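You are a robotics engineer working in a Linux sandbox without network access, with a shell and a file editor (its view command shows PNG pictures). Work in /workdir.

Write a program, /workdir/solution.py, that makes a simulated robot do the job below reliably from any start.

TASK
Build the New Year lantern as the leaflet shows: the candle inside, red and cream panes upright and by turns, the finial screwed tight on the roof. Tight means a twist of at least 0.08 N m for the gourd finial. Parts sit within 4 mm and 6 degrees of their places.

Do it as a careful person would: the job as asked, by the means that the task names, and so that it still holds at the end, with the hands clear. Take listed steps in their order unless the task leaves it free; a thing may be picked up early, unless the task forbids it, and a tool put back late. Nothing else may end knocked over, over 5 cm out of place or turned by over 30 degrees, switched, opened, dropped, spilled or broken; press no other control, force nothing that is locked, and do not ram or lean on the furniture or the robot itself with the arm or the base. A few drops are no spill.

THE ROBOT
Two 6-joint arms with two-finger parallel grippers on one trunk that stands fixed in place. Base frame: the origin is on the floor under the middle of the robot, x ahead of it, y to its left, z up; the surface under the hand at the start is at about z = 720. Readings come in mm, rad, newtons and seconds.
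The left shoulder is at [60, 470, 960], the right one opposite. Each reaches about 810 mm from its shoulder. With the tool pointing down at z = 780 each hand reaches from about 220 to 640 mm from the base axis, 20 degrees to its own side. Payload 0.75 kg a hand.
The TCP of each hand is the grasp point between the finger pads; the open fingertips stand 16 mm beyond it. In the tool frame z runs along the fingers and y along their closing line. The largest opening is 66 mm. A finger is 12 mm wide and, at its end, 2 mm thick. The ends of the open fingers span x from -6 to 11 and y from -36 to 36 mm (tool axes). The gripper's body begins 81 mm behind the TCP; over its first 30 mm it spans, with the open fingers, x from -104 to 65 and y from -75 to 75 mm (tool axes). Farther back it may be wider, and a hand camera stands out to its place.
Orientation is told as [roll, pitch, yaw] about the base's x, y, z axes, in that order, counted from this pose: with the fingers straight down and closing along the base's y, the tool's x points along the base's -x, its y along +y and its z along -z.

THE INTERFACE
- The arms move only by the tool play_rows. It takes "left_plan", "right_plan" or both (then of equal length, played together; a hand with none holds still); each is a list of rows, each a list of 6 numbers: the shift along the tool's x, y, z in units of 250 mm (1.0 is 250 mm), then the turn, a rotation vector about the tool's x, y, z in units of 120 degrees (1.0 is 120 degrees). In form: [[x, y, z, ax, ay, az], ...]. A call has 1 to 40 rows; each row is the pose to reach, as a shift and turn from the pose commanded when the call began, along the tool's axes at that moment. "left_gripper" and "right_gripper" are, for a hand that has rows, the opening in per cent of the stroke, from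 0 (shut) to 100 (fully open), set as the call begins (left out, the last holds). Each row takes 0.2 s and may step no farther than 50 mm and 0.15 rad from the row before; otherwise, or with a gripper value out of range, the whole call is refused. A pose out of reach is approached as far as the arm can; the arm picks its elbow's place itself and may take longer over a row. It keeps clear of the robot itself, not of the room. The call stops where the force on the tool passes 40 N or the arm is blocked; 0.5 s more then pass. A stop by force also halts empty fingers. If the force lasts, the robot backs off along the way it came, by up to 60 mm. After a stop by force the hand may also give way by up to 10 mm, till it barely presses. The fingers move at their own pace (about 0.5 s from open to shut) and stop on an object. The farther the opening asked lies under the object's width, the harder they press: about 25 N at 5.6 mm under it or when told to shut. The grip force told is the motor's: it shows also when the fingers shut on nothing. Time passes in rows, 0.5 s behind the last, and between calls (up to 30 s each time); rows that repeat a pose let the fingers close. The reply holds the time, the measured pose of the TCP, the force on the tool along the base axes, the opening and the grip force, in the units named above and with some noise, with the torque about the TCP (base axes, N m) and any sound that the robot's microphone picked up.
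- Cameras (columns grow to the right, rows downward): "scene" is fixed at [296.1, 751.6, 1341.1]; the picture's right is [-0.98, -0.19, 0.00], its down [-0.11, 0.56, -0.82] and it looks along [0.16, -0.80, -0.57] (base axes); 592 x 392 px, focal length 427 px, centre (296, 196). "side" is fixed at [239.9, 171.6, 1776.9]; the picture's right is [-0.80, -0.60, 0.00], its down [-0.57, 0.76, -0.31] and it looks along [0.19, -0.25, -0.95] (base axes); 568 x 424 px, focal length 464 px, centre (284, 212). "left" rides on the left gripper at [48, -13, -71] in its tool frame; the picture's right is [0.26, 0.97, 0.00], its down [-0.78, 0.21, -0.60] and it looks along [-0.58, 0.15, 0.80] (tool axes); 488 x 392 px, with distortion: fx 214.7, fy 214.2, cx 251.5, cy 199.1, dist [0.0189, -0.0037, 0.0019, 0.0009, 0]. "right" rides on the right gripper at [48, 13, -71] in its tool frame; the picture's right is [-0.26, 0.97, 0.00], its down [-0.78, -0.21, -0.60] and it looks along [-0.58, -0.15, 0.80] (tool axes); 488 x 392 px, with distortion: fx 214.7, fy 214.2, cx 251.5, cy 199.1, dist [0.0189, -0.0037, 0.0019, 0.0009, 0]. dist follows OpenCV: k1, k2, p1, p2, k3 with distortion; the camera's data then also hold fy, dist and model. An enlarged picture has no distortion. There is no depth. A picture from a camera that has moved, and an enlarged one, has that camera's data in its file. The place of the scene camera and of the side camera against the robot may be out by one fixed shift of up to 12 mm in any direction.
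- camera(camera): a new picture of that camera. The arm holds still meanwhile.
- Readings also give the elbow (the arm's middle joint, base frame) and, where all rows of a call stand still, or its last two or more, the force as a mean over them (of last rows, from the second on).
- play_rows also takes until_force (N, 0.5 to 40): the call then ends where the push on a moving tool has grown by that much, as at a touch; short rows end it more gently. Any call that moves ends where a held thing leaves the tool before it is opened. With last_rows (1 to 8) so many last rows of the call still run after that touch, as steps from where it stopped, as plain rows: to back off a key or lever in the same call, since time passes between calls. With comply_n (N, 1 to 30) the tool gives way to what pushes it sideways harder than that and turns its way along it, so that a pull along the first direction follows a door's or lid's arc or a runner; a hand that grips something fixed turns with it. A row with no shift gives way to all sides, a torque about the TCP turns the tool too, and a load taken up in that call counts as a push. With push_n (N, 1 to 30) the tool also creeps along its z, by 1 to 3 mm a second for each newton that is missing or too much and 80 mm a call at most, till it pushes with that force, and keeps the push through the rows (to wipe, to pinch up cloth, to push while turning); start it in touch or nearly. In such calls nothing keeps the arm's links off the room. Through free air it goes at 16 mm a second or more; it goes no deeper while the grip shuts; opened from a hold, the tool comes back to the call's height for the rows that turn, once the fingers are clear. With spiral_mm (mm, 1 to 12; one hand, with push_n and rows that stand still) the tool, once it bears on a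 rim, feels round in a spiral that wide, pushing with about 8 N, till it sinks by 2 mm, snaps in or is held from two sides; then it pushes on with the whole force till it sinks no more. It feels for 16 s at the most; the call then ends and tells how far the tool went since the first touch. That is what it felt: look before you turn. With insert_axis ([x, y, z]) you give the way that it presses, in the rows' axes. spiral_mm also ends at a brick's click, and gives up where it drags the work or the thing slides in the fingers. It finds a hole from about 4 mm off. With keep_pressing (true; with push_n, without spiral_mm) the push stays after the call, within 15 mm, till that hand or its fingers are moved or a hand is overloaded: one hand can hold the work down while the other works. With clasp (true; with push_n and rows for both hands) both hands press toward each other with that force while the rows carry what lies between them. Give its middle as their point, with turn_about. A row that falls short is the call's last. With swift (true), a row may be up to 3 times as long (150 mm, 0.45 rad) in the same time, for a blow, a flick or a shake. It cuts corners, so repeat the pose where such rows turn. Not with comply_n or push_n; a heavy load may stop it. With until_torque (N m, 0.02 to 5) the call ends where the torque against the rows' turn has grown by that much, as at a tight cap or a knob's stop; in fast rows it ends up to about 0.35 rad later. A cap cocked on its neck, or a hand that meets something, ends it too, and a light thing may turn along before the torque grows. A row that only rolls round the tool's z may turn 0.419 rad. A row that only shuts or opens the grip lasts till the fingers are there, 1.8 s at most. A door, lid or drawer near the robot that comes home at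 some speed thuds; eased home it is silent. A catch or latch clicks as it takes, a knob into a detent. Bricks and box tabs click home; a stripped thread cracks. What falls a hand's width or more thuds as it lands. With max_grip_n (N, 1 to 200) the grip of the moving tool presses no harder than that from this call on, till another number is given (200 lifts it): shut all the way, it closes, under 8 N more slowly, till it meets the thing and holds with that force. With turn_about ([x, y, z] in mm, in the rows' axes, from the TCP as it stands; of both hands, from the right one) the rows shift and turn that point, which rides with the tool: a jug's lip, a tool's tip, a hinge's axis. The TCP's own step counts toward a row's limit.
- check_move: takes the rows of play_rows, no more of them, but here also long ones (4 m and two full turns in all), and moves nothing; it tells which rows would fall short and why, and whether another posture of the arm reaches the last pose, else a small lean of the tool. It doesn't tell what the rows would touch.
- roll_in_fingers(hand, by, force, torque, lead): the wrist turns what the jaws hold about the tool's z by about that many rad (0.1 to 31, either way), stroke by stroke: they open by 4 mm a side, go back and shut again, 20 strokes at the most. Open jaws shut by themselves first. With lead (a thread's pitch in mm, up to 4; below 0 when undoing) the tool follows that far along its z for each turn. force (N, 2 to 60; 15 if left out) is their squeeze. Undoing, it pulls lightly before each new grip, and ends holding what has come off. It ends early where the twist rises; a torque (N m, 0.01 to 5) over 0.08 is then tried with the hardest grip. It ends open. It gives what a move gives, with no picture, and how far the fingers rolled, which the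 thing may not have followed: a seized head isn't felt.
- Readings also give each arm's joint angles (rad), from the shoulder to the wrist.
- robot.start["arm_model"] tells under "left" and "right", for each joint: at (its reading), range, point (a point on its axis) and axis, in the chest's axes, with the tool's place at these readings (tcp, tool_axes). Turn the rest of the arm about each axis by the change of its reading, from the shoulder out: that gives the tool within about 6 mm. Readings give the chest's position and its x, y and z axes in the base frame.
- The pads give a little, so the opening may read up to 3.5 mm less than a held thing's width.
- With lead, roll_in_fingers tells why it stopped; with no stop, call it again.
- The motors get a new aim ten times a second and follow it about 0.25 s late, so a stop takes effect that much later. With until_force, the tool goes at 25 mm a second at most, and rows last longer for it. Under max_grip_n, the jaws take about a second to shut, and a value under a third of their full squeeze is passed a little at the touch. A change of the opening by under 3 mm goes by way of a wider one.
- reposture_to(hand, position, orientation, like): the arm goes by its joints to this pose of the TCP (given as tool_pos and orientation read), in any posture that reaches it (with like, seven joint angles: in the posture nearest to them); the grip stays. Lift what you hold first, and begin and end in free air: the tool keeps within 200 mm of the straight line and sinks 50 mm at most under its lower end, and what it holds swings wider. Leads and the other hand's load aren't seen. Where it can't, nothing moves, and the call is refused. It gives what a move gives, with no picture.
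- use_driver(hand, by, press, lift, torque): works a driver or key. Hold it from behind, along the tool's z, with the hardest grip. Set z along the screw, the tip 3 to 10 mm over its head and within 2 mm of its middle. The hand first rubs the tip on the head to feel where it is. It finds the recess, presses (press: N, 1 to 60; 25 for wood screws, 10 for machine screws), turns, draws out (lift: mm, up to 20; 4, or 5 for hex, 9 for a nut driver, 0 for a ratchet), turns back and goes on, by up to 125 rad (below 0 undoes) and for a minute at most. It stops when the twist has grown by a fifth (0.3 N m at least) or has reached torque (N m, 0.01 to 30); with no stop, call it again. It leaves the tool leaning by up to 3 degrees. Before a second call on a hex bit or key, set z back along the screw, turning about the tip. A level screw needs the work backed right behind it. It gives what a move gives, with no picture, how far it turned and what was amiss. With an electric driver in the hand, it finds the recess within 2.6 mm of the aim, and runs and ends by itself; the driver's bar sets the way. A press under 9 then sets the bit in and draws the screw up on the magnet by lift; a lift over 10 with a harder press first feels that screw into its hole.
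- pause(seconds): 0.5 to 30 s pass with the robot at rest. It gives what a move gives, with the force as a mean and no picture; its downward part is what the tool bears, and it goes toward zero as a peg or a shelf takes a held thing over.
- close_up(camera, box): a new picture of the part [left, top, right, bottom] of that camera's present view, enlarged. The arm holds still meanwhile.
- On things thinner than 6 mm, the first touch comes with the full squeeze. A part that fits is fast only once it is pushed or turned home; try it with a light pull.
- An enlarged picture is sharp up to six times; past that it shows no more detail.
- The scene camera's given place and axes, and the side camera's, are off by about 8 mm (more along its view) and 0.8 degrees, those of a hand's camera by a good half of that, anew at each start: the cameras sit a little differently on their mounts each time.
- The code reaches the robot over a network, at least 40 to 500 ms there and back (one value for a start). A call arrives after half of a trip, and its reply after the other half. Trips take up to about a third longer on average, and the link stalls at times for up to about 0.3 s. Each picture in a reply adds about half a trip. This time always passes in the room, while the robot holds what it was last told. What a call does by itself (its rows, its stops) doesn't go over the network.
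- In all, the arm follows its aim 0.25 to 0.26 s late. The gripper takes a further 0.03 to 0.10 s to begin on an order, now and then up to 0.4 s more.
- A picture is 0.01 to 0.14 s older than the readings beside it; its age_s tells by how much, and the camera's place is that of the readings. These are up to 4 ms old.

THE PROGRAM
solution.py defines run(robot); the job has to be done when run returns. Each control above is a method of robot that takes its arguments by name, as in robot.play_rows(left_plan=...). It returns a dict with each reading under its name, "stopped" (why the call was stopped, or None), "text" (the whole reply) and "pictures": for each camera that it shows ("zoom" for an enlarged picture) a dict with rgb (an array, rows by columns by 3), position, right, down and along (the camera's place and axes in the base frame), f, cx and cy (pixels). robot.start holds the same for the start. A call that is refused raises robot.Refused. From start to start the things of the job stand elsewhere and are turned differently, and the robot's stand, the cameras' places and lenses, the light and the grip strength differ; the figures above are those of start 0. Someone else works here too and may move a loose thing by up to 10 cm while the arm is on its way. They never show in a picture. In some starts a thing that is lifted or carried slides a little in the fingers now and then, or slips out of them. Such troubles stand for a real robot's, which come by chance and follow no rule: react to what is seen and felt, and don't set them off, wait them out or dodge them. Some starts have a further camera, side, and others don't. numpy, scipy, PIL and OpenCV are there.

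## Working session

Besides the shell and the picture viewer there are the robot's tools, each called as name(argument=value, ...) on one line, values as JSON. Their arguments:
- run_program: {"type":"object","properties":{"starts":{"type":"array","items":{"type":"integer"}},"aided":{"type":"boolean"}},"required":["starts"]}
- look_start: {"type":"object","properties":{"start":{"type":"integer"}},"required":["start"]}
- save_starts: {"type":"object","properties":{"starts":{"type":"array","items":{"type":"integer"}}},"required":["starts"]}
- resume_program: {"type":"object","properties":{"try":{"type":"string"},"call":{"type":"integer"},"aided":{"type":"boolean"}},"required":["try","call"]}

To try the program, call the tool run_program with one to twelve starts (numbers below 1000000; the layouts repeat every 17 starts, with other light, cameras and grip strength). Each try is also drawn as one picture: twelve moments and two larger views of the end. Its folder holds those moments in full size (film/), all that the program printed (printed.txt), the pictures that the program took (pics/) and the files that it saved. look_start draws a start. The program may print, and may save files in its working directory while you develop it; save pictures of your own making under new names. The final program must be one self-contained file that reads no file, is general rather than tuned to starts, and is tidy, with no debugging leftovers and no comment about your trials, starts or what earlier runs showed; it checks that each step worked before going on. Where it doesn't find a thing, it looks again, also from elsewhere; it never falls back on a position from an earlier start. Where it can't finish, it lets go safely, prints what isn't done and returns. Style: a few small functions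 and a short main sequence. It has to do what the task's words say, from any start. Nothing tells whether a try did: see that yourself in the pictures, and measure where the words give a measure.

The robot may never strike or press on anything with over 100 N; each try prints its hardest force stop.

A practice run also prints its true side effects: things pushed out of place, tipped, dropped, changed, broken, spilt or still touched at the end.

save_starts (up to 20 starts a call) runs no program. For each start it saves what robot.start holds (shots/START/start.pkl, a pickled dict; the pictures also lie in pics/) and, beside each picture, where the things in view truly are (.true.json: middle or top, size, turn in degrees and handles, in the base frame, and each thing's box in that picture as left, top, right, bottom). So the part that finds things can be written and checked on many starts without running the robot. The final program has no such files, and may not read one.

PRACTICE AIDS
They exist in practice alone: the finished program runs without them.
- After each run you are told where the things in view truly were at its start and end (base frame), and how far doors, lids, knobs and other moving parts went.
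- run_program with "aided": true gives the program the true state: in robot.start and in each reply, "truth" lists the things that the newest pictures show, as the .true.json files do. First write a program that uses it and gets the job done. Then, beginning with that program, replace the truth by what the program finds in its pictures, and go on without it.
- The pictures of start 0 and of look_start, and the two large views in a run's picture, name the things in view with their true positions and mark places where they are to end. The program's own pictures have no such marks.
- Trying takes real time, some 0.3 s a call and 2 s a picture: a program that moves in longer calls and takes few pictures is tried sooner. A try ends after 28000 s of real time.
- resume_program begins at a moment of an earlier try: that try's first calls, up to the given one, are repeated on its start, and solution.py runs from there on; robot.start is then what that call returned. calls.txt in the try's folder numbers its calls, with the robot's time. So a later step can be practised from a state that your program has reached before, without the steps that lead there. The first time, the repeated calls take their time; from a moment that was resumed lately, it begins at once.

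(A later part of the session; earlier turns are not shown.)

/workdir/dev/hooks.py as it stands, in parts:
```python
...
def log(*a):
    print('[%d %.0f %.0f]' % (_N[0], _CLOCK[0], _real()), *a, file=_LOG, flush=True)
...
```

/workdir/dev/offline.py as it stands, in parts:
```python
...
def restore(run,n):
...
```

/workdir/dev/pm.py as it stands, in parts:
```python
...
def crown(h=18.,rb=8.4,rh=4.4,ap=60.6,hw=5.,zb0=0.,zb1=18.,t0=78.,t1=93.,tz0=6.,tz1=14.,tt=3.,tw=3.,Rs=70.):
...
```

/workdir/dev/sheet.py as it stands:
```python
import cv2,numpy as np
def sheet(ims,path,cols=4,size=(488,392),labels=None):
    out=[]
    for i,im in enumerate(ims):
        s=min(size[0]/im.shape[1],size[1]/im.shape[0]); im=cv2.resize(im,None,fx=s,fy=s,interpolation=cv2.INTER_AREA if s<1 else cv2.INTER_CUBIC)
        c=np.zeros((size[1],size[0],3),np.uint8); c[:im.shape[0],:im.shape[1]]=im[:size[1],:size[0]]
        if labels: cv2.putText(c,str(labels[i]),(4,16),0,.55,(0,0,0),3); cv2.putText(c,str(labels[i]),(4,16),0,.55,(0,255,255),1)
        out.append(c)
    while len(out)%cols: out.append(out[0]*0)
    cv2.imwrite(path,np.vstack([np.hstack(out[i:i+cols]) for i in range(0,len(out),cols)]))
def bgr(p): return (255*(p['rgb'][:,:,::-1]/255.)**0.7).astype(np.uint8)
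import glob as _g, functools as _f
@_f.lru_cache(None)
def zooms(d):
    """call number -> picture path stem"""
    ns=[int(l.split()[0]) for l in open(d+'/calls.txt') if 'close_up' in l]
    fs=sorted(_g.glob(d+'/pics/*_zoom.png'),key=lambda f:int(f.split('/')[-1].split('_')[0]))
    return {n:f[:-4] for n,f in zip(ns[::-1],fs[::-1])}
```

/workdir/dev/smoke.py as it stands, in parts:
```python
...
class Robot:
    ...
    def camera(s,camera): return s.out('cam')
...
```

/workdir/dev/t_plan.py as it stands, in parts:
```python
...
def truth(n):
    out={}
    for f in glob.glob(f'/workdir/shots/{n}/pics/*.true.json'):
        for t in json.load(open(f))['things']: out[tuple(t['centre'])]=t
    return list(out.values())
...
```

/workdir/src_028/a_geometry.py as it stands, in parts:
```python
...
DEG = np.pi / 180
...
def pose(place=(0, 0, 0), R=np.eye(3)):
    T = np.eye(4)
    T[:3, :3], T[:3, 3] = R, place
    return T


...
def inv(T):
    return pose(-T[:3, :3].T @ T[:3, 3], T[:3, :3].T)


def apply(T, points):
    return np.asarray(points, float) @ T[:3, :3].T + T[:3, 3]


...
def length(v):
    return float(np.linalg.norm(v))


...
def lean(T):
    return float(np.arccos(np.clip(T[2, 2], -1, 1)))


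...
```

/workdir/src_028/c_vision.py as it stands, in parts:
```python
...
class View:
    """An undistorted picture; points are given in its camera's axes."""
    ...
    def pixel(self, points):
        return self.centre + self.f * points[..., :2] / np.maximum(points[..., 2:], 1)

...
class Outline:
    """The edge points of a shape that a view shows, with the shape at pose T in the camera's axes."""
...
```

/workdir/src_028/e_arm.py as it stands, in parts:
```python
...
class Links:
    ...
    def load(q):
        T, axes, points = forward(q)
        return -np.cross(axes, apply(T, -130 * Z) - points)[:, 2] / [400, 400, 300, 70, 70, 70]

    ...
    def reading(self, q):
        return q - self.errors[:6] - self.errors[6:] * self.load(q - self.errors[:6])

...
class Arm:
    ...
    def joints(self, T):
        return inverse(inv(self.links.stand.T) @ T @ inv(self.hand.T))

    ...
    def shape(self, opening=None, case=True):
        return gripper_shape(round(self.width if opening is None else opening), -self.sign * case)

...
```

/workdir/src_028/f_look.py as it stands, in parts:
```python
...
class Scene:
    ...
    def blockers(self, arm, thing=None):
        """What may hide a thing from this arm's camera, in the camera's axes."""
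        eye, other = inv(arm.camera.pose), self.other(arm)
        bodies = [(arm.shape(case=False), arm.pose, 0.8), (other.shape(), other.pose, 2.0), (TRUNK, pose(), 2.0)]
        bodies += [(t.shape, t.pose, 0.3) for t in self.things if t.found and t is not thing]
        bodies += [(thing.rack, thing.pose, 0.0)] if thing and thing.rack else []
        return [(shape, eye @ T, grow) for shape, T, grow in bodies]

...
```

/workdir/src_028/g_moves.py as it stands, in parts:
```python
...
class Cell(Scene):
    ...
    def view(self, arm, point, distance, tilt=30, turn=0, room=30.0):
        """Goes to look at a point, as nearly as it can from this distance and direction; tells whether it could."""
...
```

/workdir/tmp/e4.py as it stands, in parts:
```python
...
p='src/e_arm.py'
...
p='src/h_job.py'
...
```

```bash
cd /workdir && for r in runs/028_* runs/023_*; do echo $r $(awk '/STEP put_crown/{f=1} /STEP put_roof/{f=0} f' $r/log.txt | grep "measure r base0" | head -4 | awk '{print $8"/"$10}' ) '|' $(awk '/STEP put_crown/{f=1} /STEP put_roof/{f=0} f' $r/log.txt | grep "measure r base0" | head -1 | sed 's/.*moved//; s/sd.*//') '| L' $(awk '/STEP put_crown/{f=1} /STEP put_roof/{f=0} f' $r/log.txt | grep "measure l base0" | head -4 | awk '{print $8"/"$10}' ); done; cat dev/offline.py
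```

```text
runs/028_start17 0.61/449 0.62/431 0.63/429 0.62/431 | [-0.5 0.2 -1.2] [0. 0.1 0.1] | L 0.42/90 0.76/149 0.74/135 0.72/346
runs/028_start18 0.44/384 0.56/331 0.57/336 0.59/347 | [ 0.9 -1.5 -0.2] [-0.2 -0.2 0. ] | L 0.74/156 0.74/160 0.75/181 0.71/182
runs/028_start19 0.63/567 0.66/563 0.65/562 | [-0.5 -0.5 -1.2] [-0. 0.1 -0. ] | L 0.74/174 0.76/190 0.80/253
runs/028_start20 0.71/438 0.79/429 0.79/431 0.78/428 | [-1.9 -0.8 -0.7] [-0. 0.2 -0.1] | L 0.74/45 0.00/29 0.84/51 0.75/333
runs/028_start22 0.66/494 0.67/502 0.68/495 | [-0.2 -0.2 -0.8] [-0. 0.1 0. ] | L 0.78/70 0.00/30 0.79/268
runs/028_start23 | | L
runs/028_start24 0.70/468 0.70/464 0.72/465 | [1.1 0.2 0.1] [ 0. -0.1 0. ] | L 0.65/27 0.82/104 0.80/353
runs/028_start25 0.65/348 0.74/312 0.72/301 | [-0.9 -2. -1. ] [-0.2 0.1 -0.1] | L 0.66/100 0.85/39 0.82/248
runs/028_start27 0.46/403 0.49/355 0.53/341 0.53/349 | [ 1.3 -2.9 0.8] [-0.2 -0.2 0. ] | L 0.65/144 0.56/171 0.71/180 0.66/226
runs/028_start29 0.70/425 0.78/415 0.80/429 | [-2.9 -1.4 0.1] [-0.1 0.2 -0.2] | L 0.77/123 0.76/160 0.75/260
runs/028_start31 0.64/523 0.70/479 0.70/482 | [-0.5 -0.7 -2. ] [-0.1 0.1 0. ] | L 0.00/0 0.00/0 0.87/132
runs/028_start33 0.69/425 0.71/421 0.72/415 | [-0.5 -1.4 -0.8] [-0.2 0.1 0. ] | L 0.85/130 0.79/52 0.78/276
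runs/023_start0 0.57/517 0.62/480 0.63/472 | [-2. 0.6 -1.5] [0. 0.3 0. ] | L 0.13/67 0.57/52 0.73/361
runs/023_start1 0.54/555 0.63/476 0.63/481 0.65/485 | [ 0.3 -4.1 -3.6] [-0.5 0.2 -0.3] | L 0.82/125 0.80/180 0.79/175 0.83/261
runs/023_start10 0.54/515 0.60/601 0.61/607 | [ 3.9 -2. 0.3] [-0.1 -0.4 -0.3] | L 0.71/144 0.76/172 0.72/239
runs/023_start11 | | L
runs/023_start12 0.76/326 0.76/336 0.72/337 | [-1.6 0.3 -0.2] [ 0.1 0.1 -0.2] | L 0.60/92 0.75/34 0.83/281
runs/023_start13 0.61/234 0.65/229 0.66/232 | [-2. -1.1 0.8] [-0.1 0.2 -0.1] | L 0.69/121 0.75/178 0.69/257
runs/023_start15 0.68/513 0.72/532 0.71/536 | [ 0.8 -1.4 1.3] [-0.1 -0.2 0. ] | L 0.00/4 0.00/1 0.83/132
runs/023_start16 0.72/377 0.76/420 0.76/417 | [ 0. -1.7 0.3] [-0.2 -0.1 0.1] | L 0.61/49 0.90/69 0.79/324
runs/023_start2 0.70/478 0.69/475 0.69/472 | [ 0.1 -1.7 1.4] [-0.2 -0.1 -0. ] | L 0.61/82 0.77/69 0.77/290
runs/023_start4 0.70/377 0.70/381 0.67/384 0.64/370 | [ 0.2 -0.9 -0.5] [-0.1 -0. -0.1] | L 0.00/0 0.00/4 0.00/0 0.76/144
runs/023_start6 0.72/568 0.71/531 0.71/531 0.70/527 | [-0.1 -0.7 1. ] [-0.1 -0.1 0. ] | L 0.79/63 0.68/110 0.68/118 0.55/159
runs/023_start9 0.76/416 0.79/352 0.79/358 | [ 1. -1.1 -0.2] [-0.1 -0. -0.2] | L 0.59/163 0.64/169 0.70/233
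import sys,glob,pickle,time,json
sys.path.insert(0,'/workdir/dev')
for _p in sorted(glob.glob('/workdir/src/*.py')): exec(open(_p).read())
from sheet import *
np.set_printoptions(precision=2,suppress=True,linewidth=200)
def six(e): return '%s %s' % (e[:3].round(1), (e[3:] / DEG).round(1))
class Fake:
    Refused=KeyError
    def close_up(s,camera,box):
        p=dict(s.pic); k=488/(box[2]-box[0])
        if k!=1:
            M=np.array([[k,0,-box[0]*k+(k-1)/2],[0,k,-box[1]*k+(k-1)/2]]); p['rgb']=cv2.warpAffine(p['rgb'],M,(488,392),flags=cv2.INTER_CUBIC)
            p['f']*=k; p['cx']=(p['cx']-box[0])*k; p['cy']=(p['cy']-box[1])*k
        return {'pictures':{'zoom':p}}
def pic(run,n):
    f=zooms('/workdir/runs/'+run)[n]; p=json.load(open(f+'.json')); p['rgb']=np.ascontiguousarray(cv2.imread(f+'.png')[:,:,::-1]); return p
def restore(run,n):
    st=pickle.load(open('/workdir/runs/%s/state_%d.pkl'%(run,n),'rb')); robot=Fake(); robot.start=st['start']; s=Job(robot); F=s.known.frames
    s.known.P = st['P']; s.__dict__.update(st['extra'])
    for f, d in zip(F, st['frames']):
        f.__dict__.update(d)
        if 'parent' in d: f.parent = None if d['parent'] is None else F[d['parent']]
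    for t, (found, rack) in zip(s.things, st['things']): t.found, t.rack = found, t.kind.rack if rack else None
    for t, d in zip(s.things, st.get('more', ())): t.__dict__.update(d)
    for a, d in zip(s.arms, st['arms']):
        a.__dict__.update(d); a.held = None if d['held'] is None else F[d['held']]
    return s
def true_things(n):
    out={}
    for f in glob.glob('/workdir/shots/%d/**/*.true.json'%(n%17),recursive=True):
        d=json.load(open(f))
        for t in (d if isinstance(d,list) else d['things']): out[tuple(t['centre'])]=t
    return list(out.values())
```

```bash
cd /workdir && cat > dev/t_obs.py <<'E'
exec(open('/workdir/dev/offline.py').read())
import os
for run in '028_start27','028_start18','028_start20','028_start25':
    n=[int(l.split()[0][1:]) for l in open('/workdir/runs/%s/log.txt'%run) if 'STEP put_crown' in l][0]
    ns=sorted(int(f.split('_')[-1][:-4]) for f in glob.glob('/workdir/runs/%s/state_*.pkl'%run)); n=max(k for k in ns if k<=n)
    s=restore(run,n); arm=s.right
    def fake(arm,B,o=None): arm.links.read=arm.links.reading(arm.joints(B)); arm.width=66
    s.travel=fake
    for h,d,tilt in (130,360,48),(100,360,48),(90,380,48),(80,400,48),(100,400,48),(70,360,48),(80,380,40),(80,380,56):
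        ok=s.view(arm,s.base.pose[:3,3]+h*Z,d,tilt)
        eye=inv(arm.camera.pose); v=View(dict(f=216,cx=251,cy=199,rgb=np.zeros((392,488,3),np.uint8)))
        bl=[b for b in s.blockers(arm,s.base)]
        am=Outline(v,s.base.shape,eye@s.base.pose,bl).amount
        top=v.pixel(apply(eye@s.base.pose,s.base.shape.cloud))[:,1].min()
        cr=[Outline(v,s.crown.shape,eye@s.base.pose@pose(z*Z),s.blockers(arm,s.crown)).amount for z in (148,180)]
        print(run,h,d,tilt,ok,arm.pose[:3,3].round(),'tilt %.0f'%(180-lean(arm.pose)/DEG),'dist %.0f'%length(arm.camera.pose[:3,3]-s.base.pose[:3,3]),'base %d top %.0f crown'%(am,top),np.round(cr))
E
python3 dev/t_obs.py
```

```text
028_start27 130 360 48 True [ 171. -262. 1021.] tilt 48 dist 440 base 318 top -26 crown [1531. 1468.]
028_start27 100 360 48 True [ 171. -262.  991.] tilt 48 dist 420 base 464 top -4 crown [1465. 1397.]
028_start27 90 380 48 True [ 162. -276.  991.] tilt 48 dist 433 base 500 top 10 crown [1451. 1391.]
028_start27 80 400 48 True [ 152. -291.  991.] tilt 48 dist 446 base 454 top 22 crown [1439. 1377.]
028_start27 100 400 48 True [ 152. -291. 1011.] tilt 48 dist 459 base 512 top 9 crown [1473. 1421.]
028_start27 70 360 48 True [ 192. -227. 1004.] tilt 36 dist 410 base 644 top 16 crown [1577. 1481.]
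028_start27 80 380 40 True [ 176. -252. 1013.] tilt 40 dist 434 base 616 top 16 crown [1552. 1482.]
028_start27 80 380 56 True [ 169. -265.  997.] tilt 44 dist 430 base 560 top 16 crown [1485. 1420.]
028_start18 130 360 48 True [ 170. -261. 1024.] tilt 48 dist 440 base 317 top -27 crown [1530. 1468.]
028_start18 100 360 48 True [ 170. -261.  994.] tilt 48 dist 419 base 463 top -5 crown [1468. 1402.]
028_start18 90 380 48 True [ 161. -275.  994.] tilt 48 dist 432 base 502 top 9 crown [1454. 1391.]
028_start18 80 400 48 True [ 151. -289.  994.] tilt 48 dist 446 base 459 top 21 crown [1437. 1376.]
028_start18 100 400 48 True [ 151. -289. 1014.] tilt 48 dist 459 base 509 top 8 crown [1475. 1421.]
028_start18 70 360 48 True [ 191. -225. 1008.] tilt 36 dist 410 base 650 top 15 crown [1564. 1484.]
028_start18 80 380 40 True [ 175. -251. 1017.] tilt 40 dist 434 base 629 top 15 crown [1537. 1472.]
028_start18 80 380 56 True [ 167. -263. 1001.] tilt 44 dist 430 base 561 top 15 crown [1479. 1425.]
028_start20 130 360 48 True [ 174. -271. 1023.] tilt 48 dist 440 base 382 top -31 crown [1544. 1478.]
028_start20 100 360 48 True [ 174. -271.  993.] tilt 48 dist 420 base 523 top -9 crown [1483. 1407.]
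028_start20 90 380 48 True [ 164. -285.  993.] tilt 48 dist 433 base 537 top 5 crown [1470. 1392.]
028_start20 80 400 48 True [ 155. -300.  993.] tilt 48 dist 446 base 452 top 18 crown [1445. 1374.]
028_start20 100 400 48 True [ 155. -300. 1013.] tilt 48 dist 459 base 500 top 5 crown [1477. 1429.]
028_start20 70 360 48 True [ 194. -235. 1007.] tilt 36 dist 410 base 684 top 12 crown [1556. 1376.]
028_start20 80 380 40 True [ 178. -261. 1016.] tilt 40 dist 434 base 678 top 12 crown [1547. 1444.]
028_start20 80 380 56 True [ 171. -274. 1000.] tilt 44 dist 430 base 622 top 12 crown [1498. 1403.]
028_start25 130 360 48 True [ 176. -260. 1016.] tilt 48 dist 439 base 305 top -27 crown [1523. 1461.]
028_start25 100 360 48 True [ 176. -260.  986.] tilt 48 dist 419 base 439 top -5 crown [1467. 1360.]
028_start25 90 380 48 True [ 167. -275.  986.] tilt 48 dist 432 base 474 top 9 crown [1453. 1357.]
028_start25 80 400 48 True [ 157. -289.  986.] tilt 48 dist 445 base 428 top 22 crown [1441. 1352.]
028_start25 100 400 48 True [ 157. -289. 1006.] tilt 48 dist 458 base 483 top 8 crown [1478. 1415.]
028_start25 70 360 48 True [ 196. -226.  999.] tilt 36 dist 410 base 649 top 16 crown [1557. 1395.]
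028_start25 80 380 40 True [ 180. -251. 1008.] tilt 40 dist 434 base 606 top 15 crown [1543. 1445.]
028_start25 80 380 56 True [ 173. -263.  992.] tilt 44 dist 430 base 533 top 16 crown [1479. 1382.]
```

```bash
cd /workdir && cat > dev/t_lean.py <<'E'
import pickle,glob,sys,numpy as np
out=[]
for r in sorted(glob.glob('/workdir/runs/02[38]_*')):
    T=[]
    with open(r+'/truth.pkl','rb') as f:
        while True:
            try: T.append(pickle.load(f))
            except EOFError: break
    tt=T[-1][2]; b=[t for t in tt if 'base' in t['name']]
    if not b: continue
    c=np.array(b[0]['centre'][:2]); ps=[t for t in tt if 'pane' in t['name'] and 'tray' not in t['name'] and np.linalg.norm(t['centre'][:2]-c)<80]
    po=[t for t in tt if 'post' in t['name'] and np.linalg.norm(t['centre'][:2]-c)<80]
    print(r[-11:],[(round(np.linalg.norm(p['centre'][:2]-c)-60.62,1),p['tilt']) for p in ps])
    out+=[(np.linalg.norm(p['centre'][:2]-c)-60.62,p['tilt']) for p in ps]
out=np.array(out)
for t in np.unique(out[:,1]):
    v=out[out[:,1]==t,0]; print(t,len(v),'out',v[v>0].mean().round(2) if (v>0).any() else '', (v>0).sum(),'in',v[v<0].mean().round(2) if (v<0).any() else '',(v<0).sum(), 'abs',np.abs(v).mean().round(2))
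print(ps[0])
E
python3 dev/t_lean.py; cat dev/fintrack.py
```

```text
/023_start0 [(np.float64(-3.6), 4), (np.float64(0.7), 0), (np.float64(3.9), 4), (np.float64(0.4), 0), (np.float64(4.9), 4), (np.float64(4.4), 4)]
/023_start1 [(np.float64(4.4), 4), (np.float64(0.8), 0), (np.float64(-0.5), 0), (np.float64(0.3), 0), (np.float64(4.4), 4), (np.float64(-1.2), 1)]
023_start10 [(np.float64(-4.0), 4), (np.float64(-0.7), 0), (np.float64(0.3), 0), (np.float64(0.8), 0), (np.float64(2.7), 3), (np.float64(-2.6), 2)]
023_start11 [(np.float64(0.2), 0), (np.float64(0.1), 1), (np.float64(-0.7), 0)]
023_start12 [(np.float64(-0.6), 0), (np.float64(-3.8), 4), (np.float64(-4.2), 4), (np.float64(0.4), 0), (np.float64(-0.6), 0), (np.float64(-0.1), 0)]
023_start13 [(np.float64(-4.0), 4), (np.float64(-0.2), 0), (np.float64(-2.0), 2), (np.float64(0.4), 0), (np.float64(-0.6), 0), (np.float64(-2.8), 3)]
023_start15 [(np.float64(0.4), 0), (np.float64(0.4), 0), (np.float64(-2.8), 3), (np.float64(-2.8), 2), (np.float64(0.4), 0), (np.float64(0.3), 1)]
023_start16 [(np.float64(-1.9), 2), (np.float64(-3.3), 4), (np.float64(0.2), 0), (np.float64(-0.7), 0), (np.float64(-1.7), 2), (np.float64(0.5), 0)]
/023_start2 [(np.float64(0.4), 0), (np.float64(0.8), 0), (np.float64(-4.5), 4), (np.float64(-0.1), 0), (np.float64(-4.2), 4), (np.float64(-3.6), 3)]
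/023_start4 [(np.float64(-3.7), 4), (np.float64(-4.2), 4), (np.float64(0.3), 0), (np.float64(0.4), 0), (np.float64(0.4), 0), (np.float64(-0.6), 0)]
/023_start6 [(np.float64(-5.1), 4), (np.float64(0.4), 0), (np.float64(0.4), 0), (np.float64(-0.1), 0), (np.float64(-2.4), 3), (np.float64(0.3), 0)]
/023_start9 [(np.float64(0.8), 0), (np.float64(-4.0), 4), (np.float64(-4.0), 4), (np.float64(0.0), 0), (np.float64(-4.3), 4), (np.float64(-4.6), 4)]
028_start17 [(np.float64(0.4), 0), (np.float64(-1.1), 0), (np.float64(0.3), 0), (np.float64(4.0), 4), (np.float64(0.3), 0)]
028_start18 [(np.float64(0.3), 0), (np.float64(-0.1), 0), (np.float64(0.3), 0), (np.float64(-0.6), 0), (np.float64(0.4), 0), (np.float64(0.3), 0)]
028_start19 [(np.float64(-0.5), 0), (np.float64(-0.5), 0), (np.float64(-1.9), 2), (np.float64(-4.3), 4), (np.float64(-0.5), 0), (np.float64(0.2), 0)]
028_start20 [(np.float64(0.8), 0), (np.float64(-0.5), 0), (np.float64(-0.5), 0), (np.float64(0.3), 0), (np.float64(-1.0), 0), (np.float64(-0.5), 0)]
028_start22 [(np.float64(0.4), 0), (np.float64(0.4), 0), (np.float64(0.4), 0), (np.float64(-0.2), 0), (np.float64(0.7), 0), (np.float64(-4.0), 4)]
028_start23 []
028_start24 [(np.float64(4.9), 4), (np.float64(0.4), 0), (np.float64(-0.6), 0), (np.float64(-0.2), 0), (np.float64(0.8), 0), (np.float64(-0.1), 0)]
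028_start25 [(np.float64(-0.1), 0), (np.float64(-0.2), 0), (np.float64(-0.6), 0), (np.float64(0.4), 0), (np.float64(-0.6), 0), (np.float64(-0.2), 0)]
028_start27 [(np.float64(0.8), 0), (np.float64(3.9), 4), (np.float64(-0.7), 0), (np.float64(-0.6), 0), (np.float64(0.4), 0), (np.float64(-0.9), 0)]
028_start29 [(np.float64(0.5), 0), (np.float64(0.9), 0), (np.float64(-0.5), 0), (np.float64(0.3), 0), (np.float64(-0.5), 0), (np.float64(-3.9), 4)]
028_start31 [(np.float64(-0.4), 0), (np.float64(0.3), 0), (np.float64(0.3), 0), (np.float64(0.4), 0), (np.float64(-0.6), 0), (np.float64(-0.1), 0)]
028_start33 [(np.float64(-0.7), 0), (np.float64(0.2), 0), (np.float64(4.4), 4), (np.float64(0.3), 0), (np.float64(-0.7), 0), (np.float64(0.5), 0)]
0.0 93 out 0.42 52 in -0.48 41 abs 0.45
1.0 3 out 0.2 2 in -1.22 1 abs 0.54
2.0 6 out  0 in -2.16 6 abs 2.16
3.0 5 out 2.7 1 in -2.92 4 abs 2.88
4.0 27 out 4.36 9 in -4.09 18 abs 4.18
{'name': 'red lantern pane', 'centre': [306.0, -12.0, 802.0], 'size': [50.0, 5.0, 124.0], 'yaw': 166.0, 'tilt': 0, 'foot_top_z': [740.0, 864.0]}
"""roof, crown, posts and panes call by call in put_finial"""
import pickle,sys,numpy as np,re
run=sys.argv[1]
L=open(f'runs/{run}/log.txt').read().split('\n')
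n0=[int(l[1:].split()[0]) for l in L if 'STEP put_finial' in l][0]
lo,hi=(int(sys.argv[2]),int(sys.argv[3])) if len(sys.argv)>2 else (n0,9999)
marks={}
for l in L:
    if l.startswith('[') and re.match(r'\s*(grip|roll|FINIAL|lifted|steer )',l.split('] ',1)[1]): marks[int(l[1:].split()[0])]=re.sub(r'torque.*w ','w ',re.sub(r'\s+',' ',l.split('] ',1)[1]))[:75]
f=open(f'runs/{run}/truth.pkl','rb'); prev=None
while True:
    try: n,c,t=pickle.load(f)
    except EOFError: break
    b=[x for x in t if 'base' in x['name']]
    if not(lo<=n<=hi) or not b or n not in marks: continue
    b=b[0]; c0=np.array(b['centre']); g=lambda k:[x for x in t if k in x['name']]
    ang=lambda p:(np.degrees(np.arctan2(*(np.array(p['centre'])-c0)[1::-1]))-b['yaw']+15)%360
    top=' '.join('%s %s y%d t%d'%(k[0],(np.array(x['centre'])-c0)[:2].astype(int).tolist(),(x['yaw']-b['yaw']+30)%60-30,x['tilt']) for k in('crown','roof') for x in g(k))
    line='b %s t%d | %s | posts %s panes %s'%(c0.astype(int).tolist()+[int(b['yaw'])],b['tilt'],top,''.join(str(int(p['tilt'])) for p in sorted(g('post'),key=ang)),[int(p['tilt']*np.sign(np.hypot(*(np.array(p['centre'])-c0)[:2])-60.6)) for p in sorted(g('pane'),key=ang)])
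    if line!=prev or 'FINIAL' in marks[n]: print(n,line if line!=prev else '','::',marks[n])
    prev=line
```

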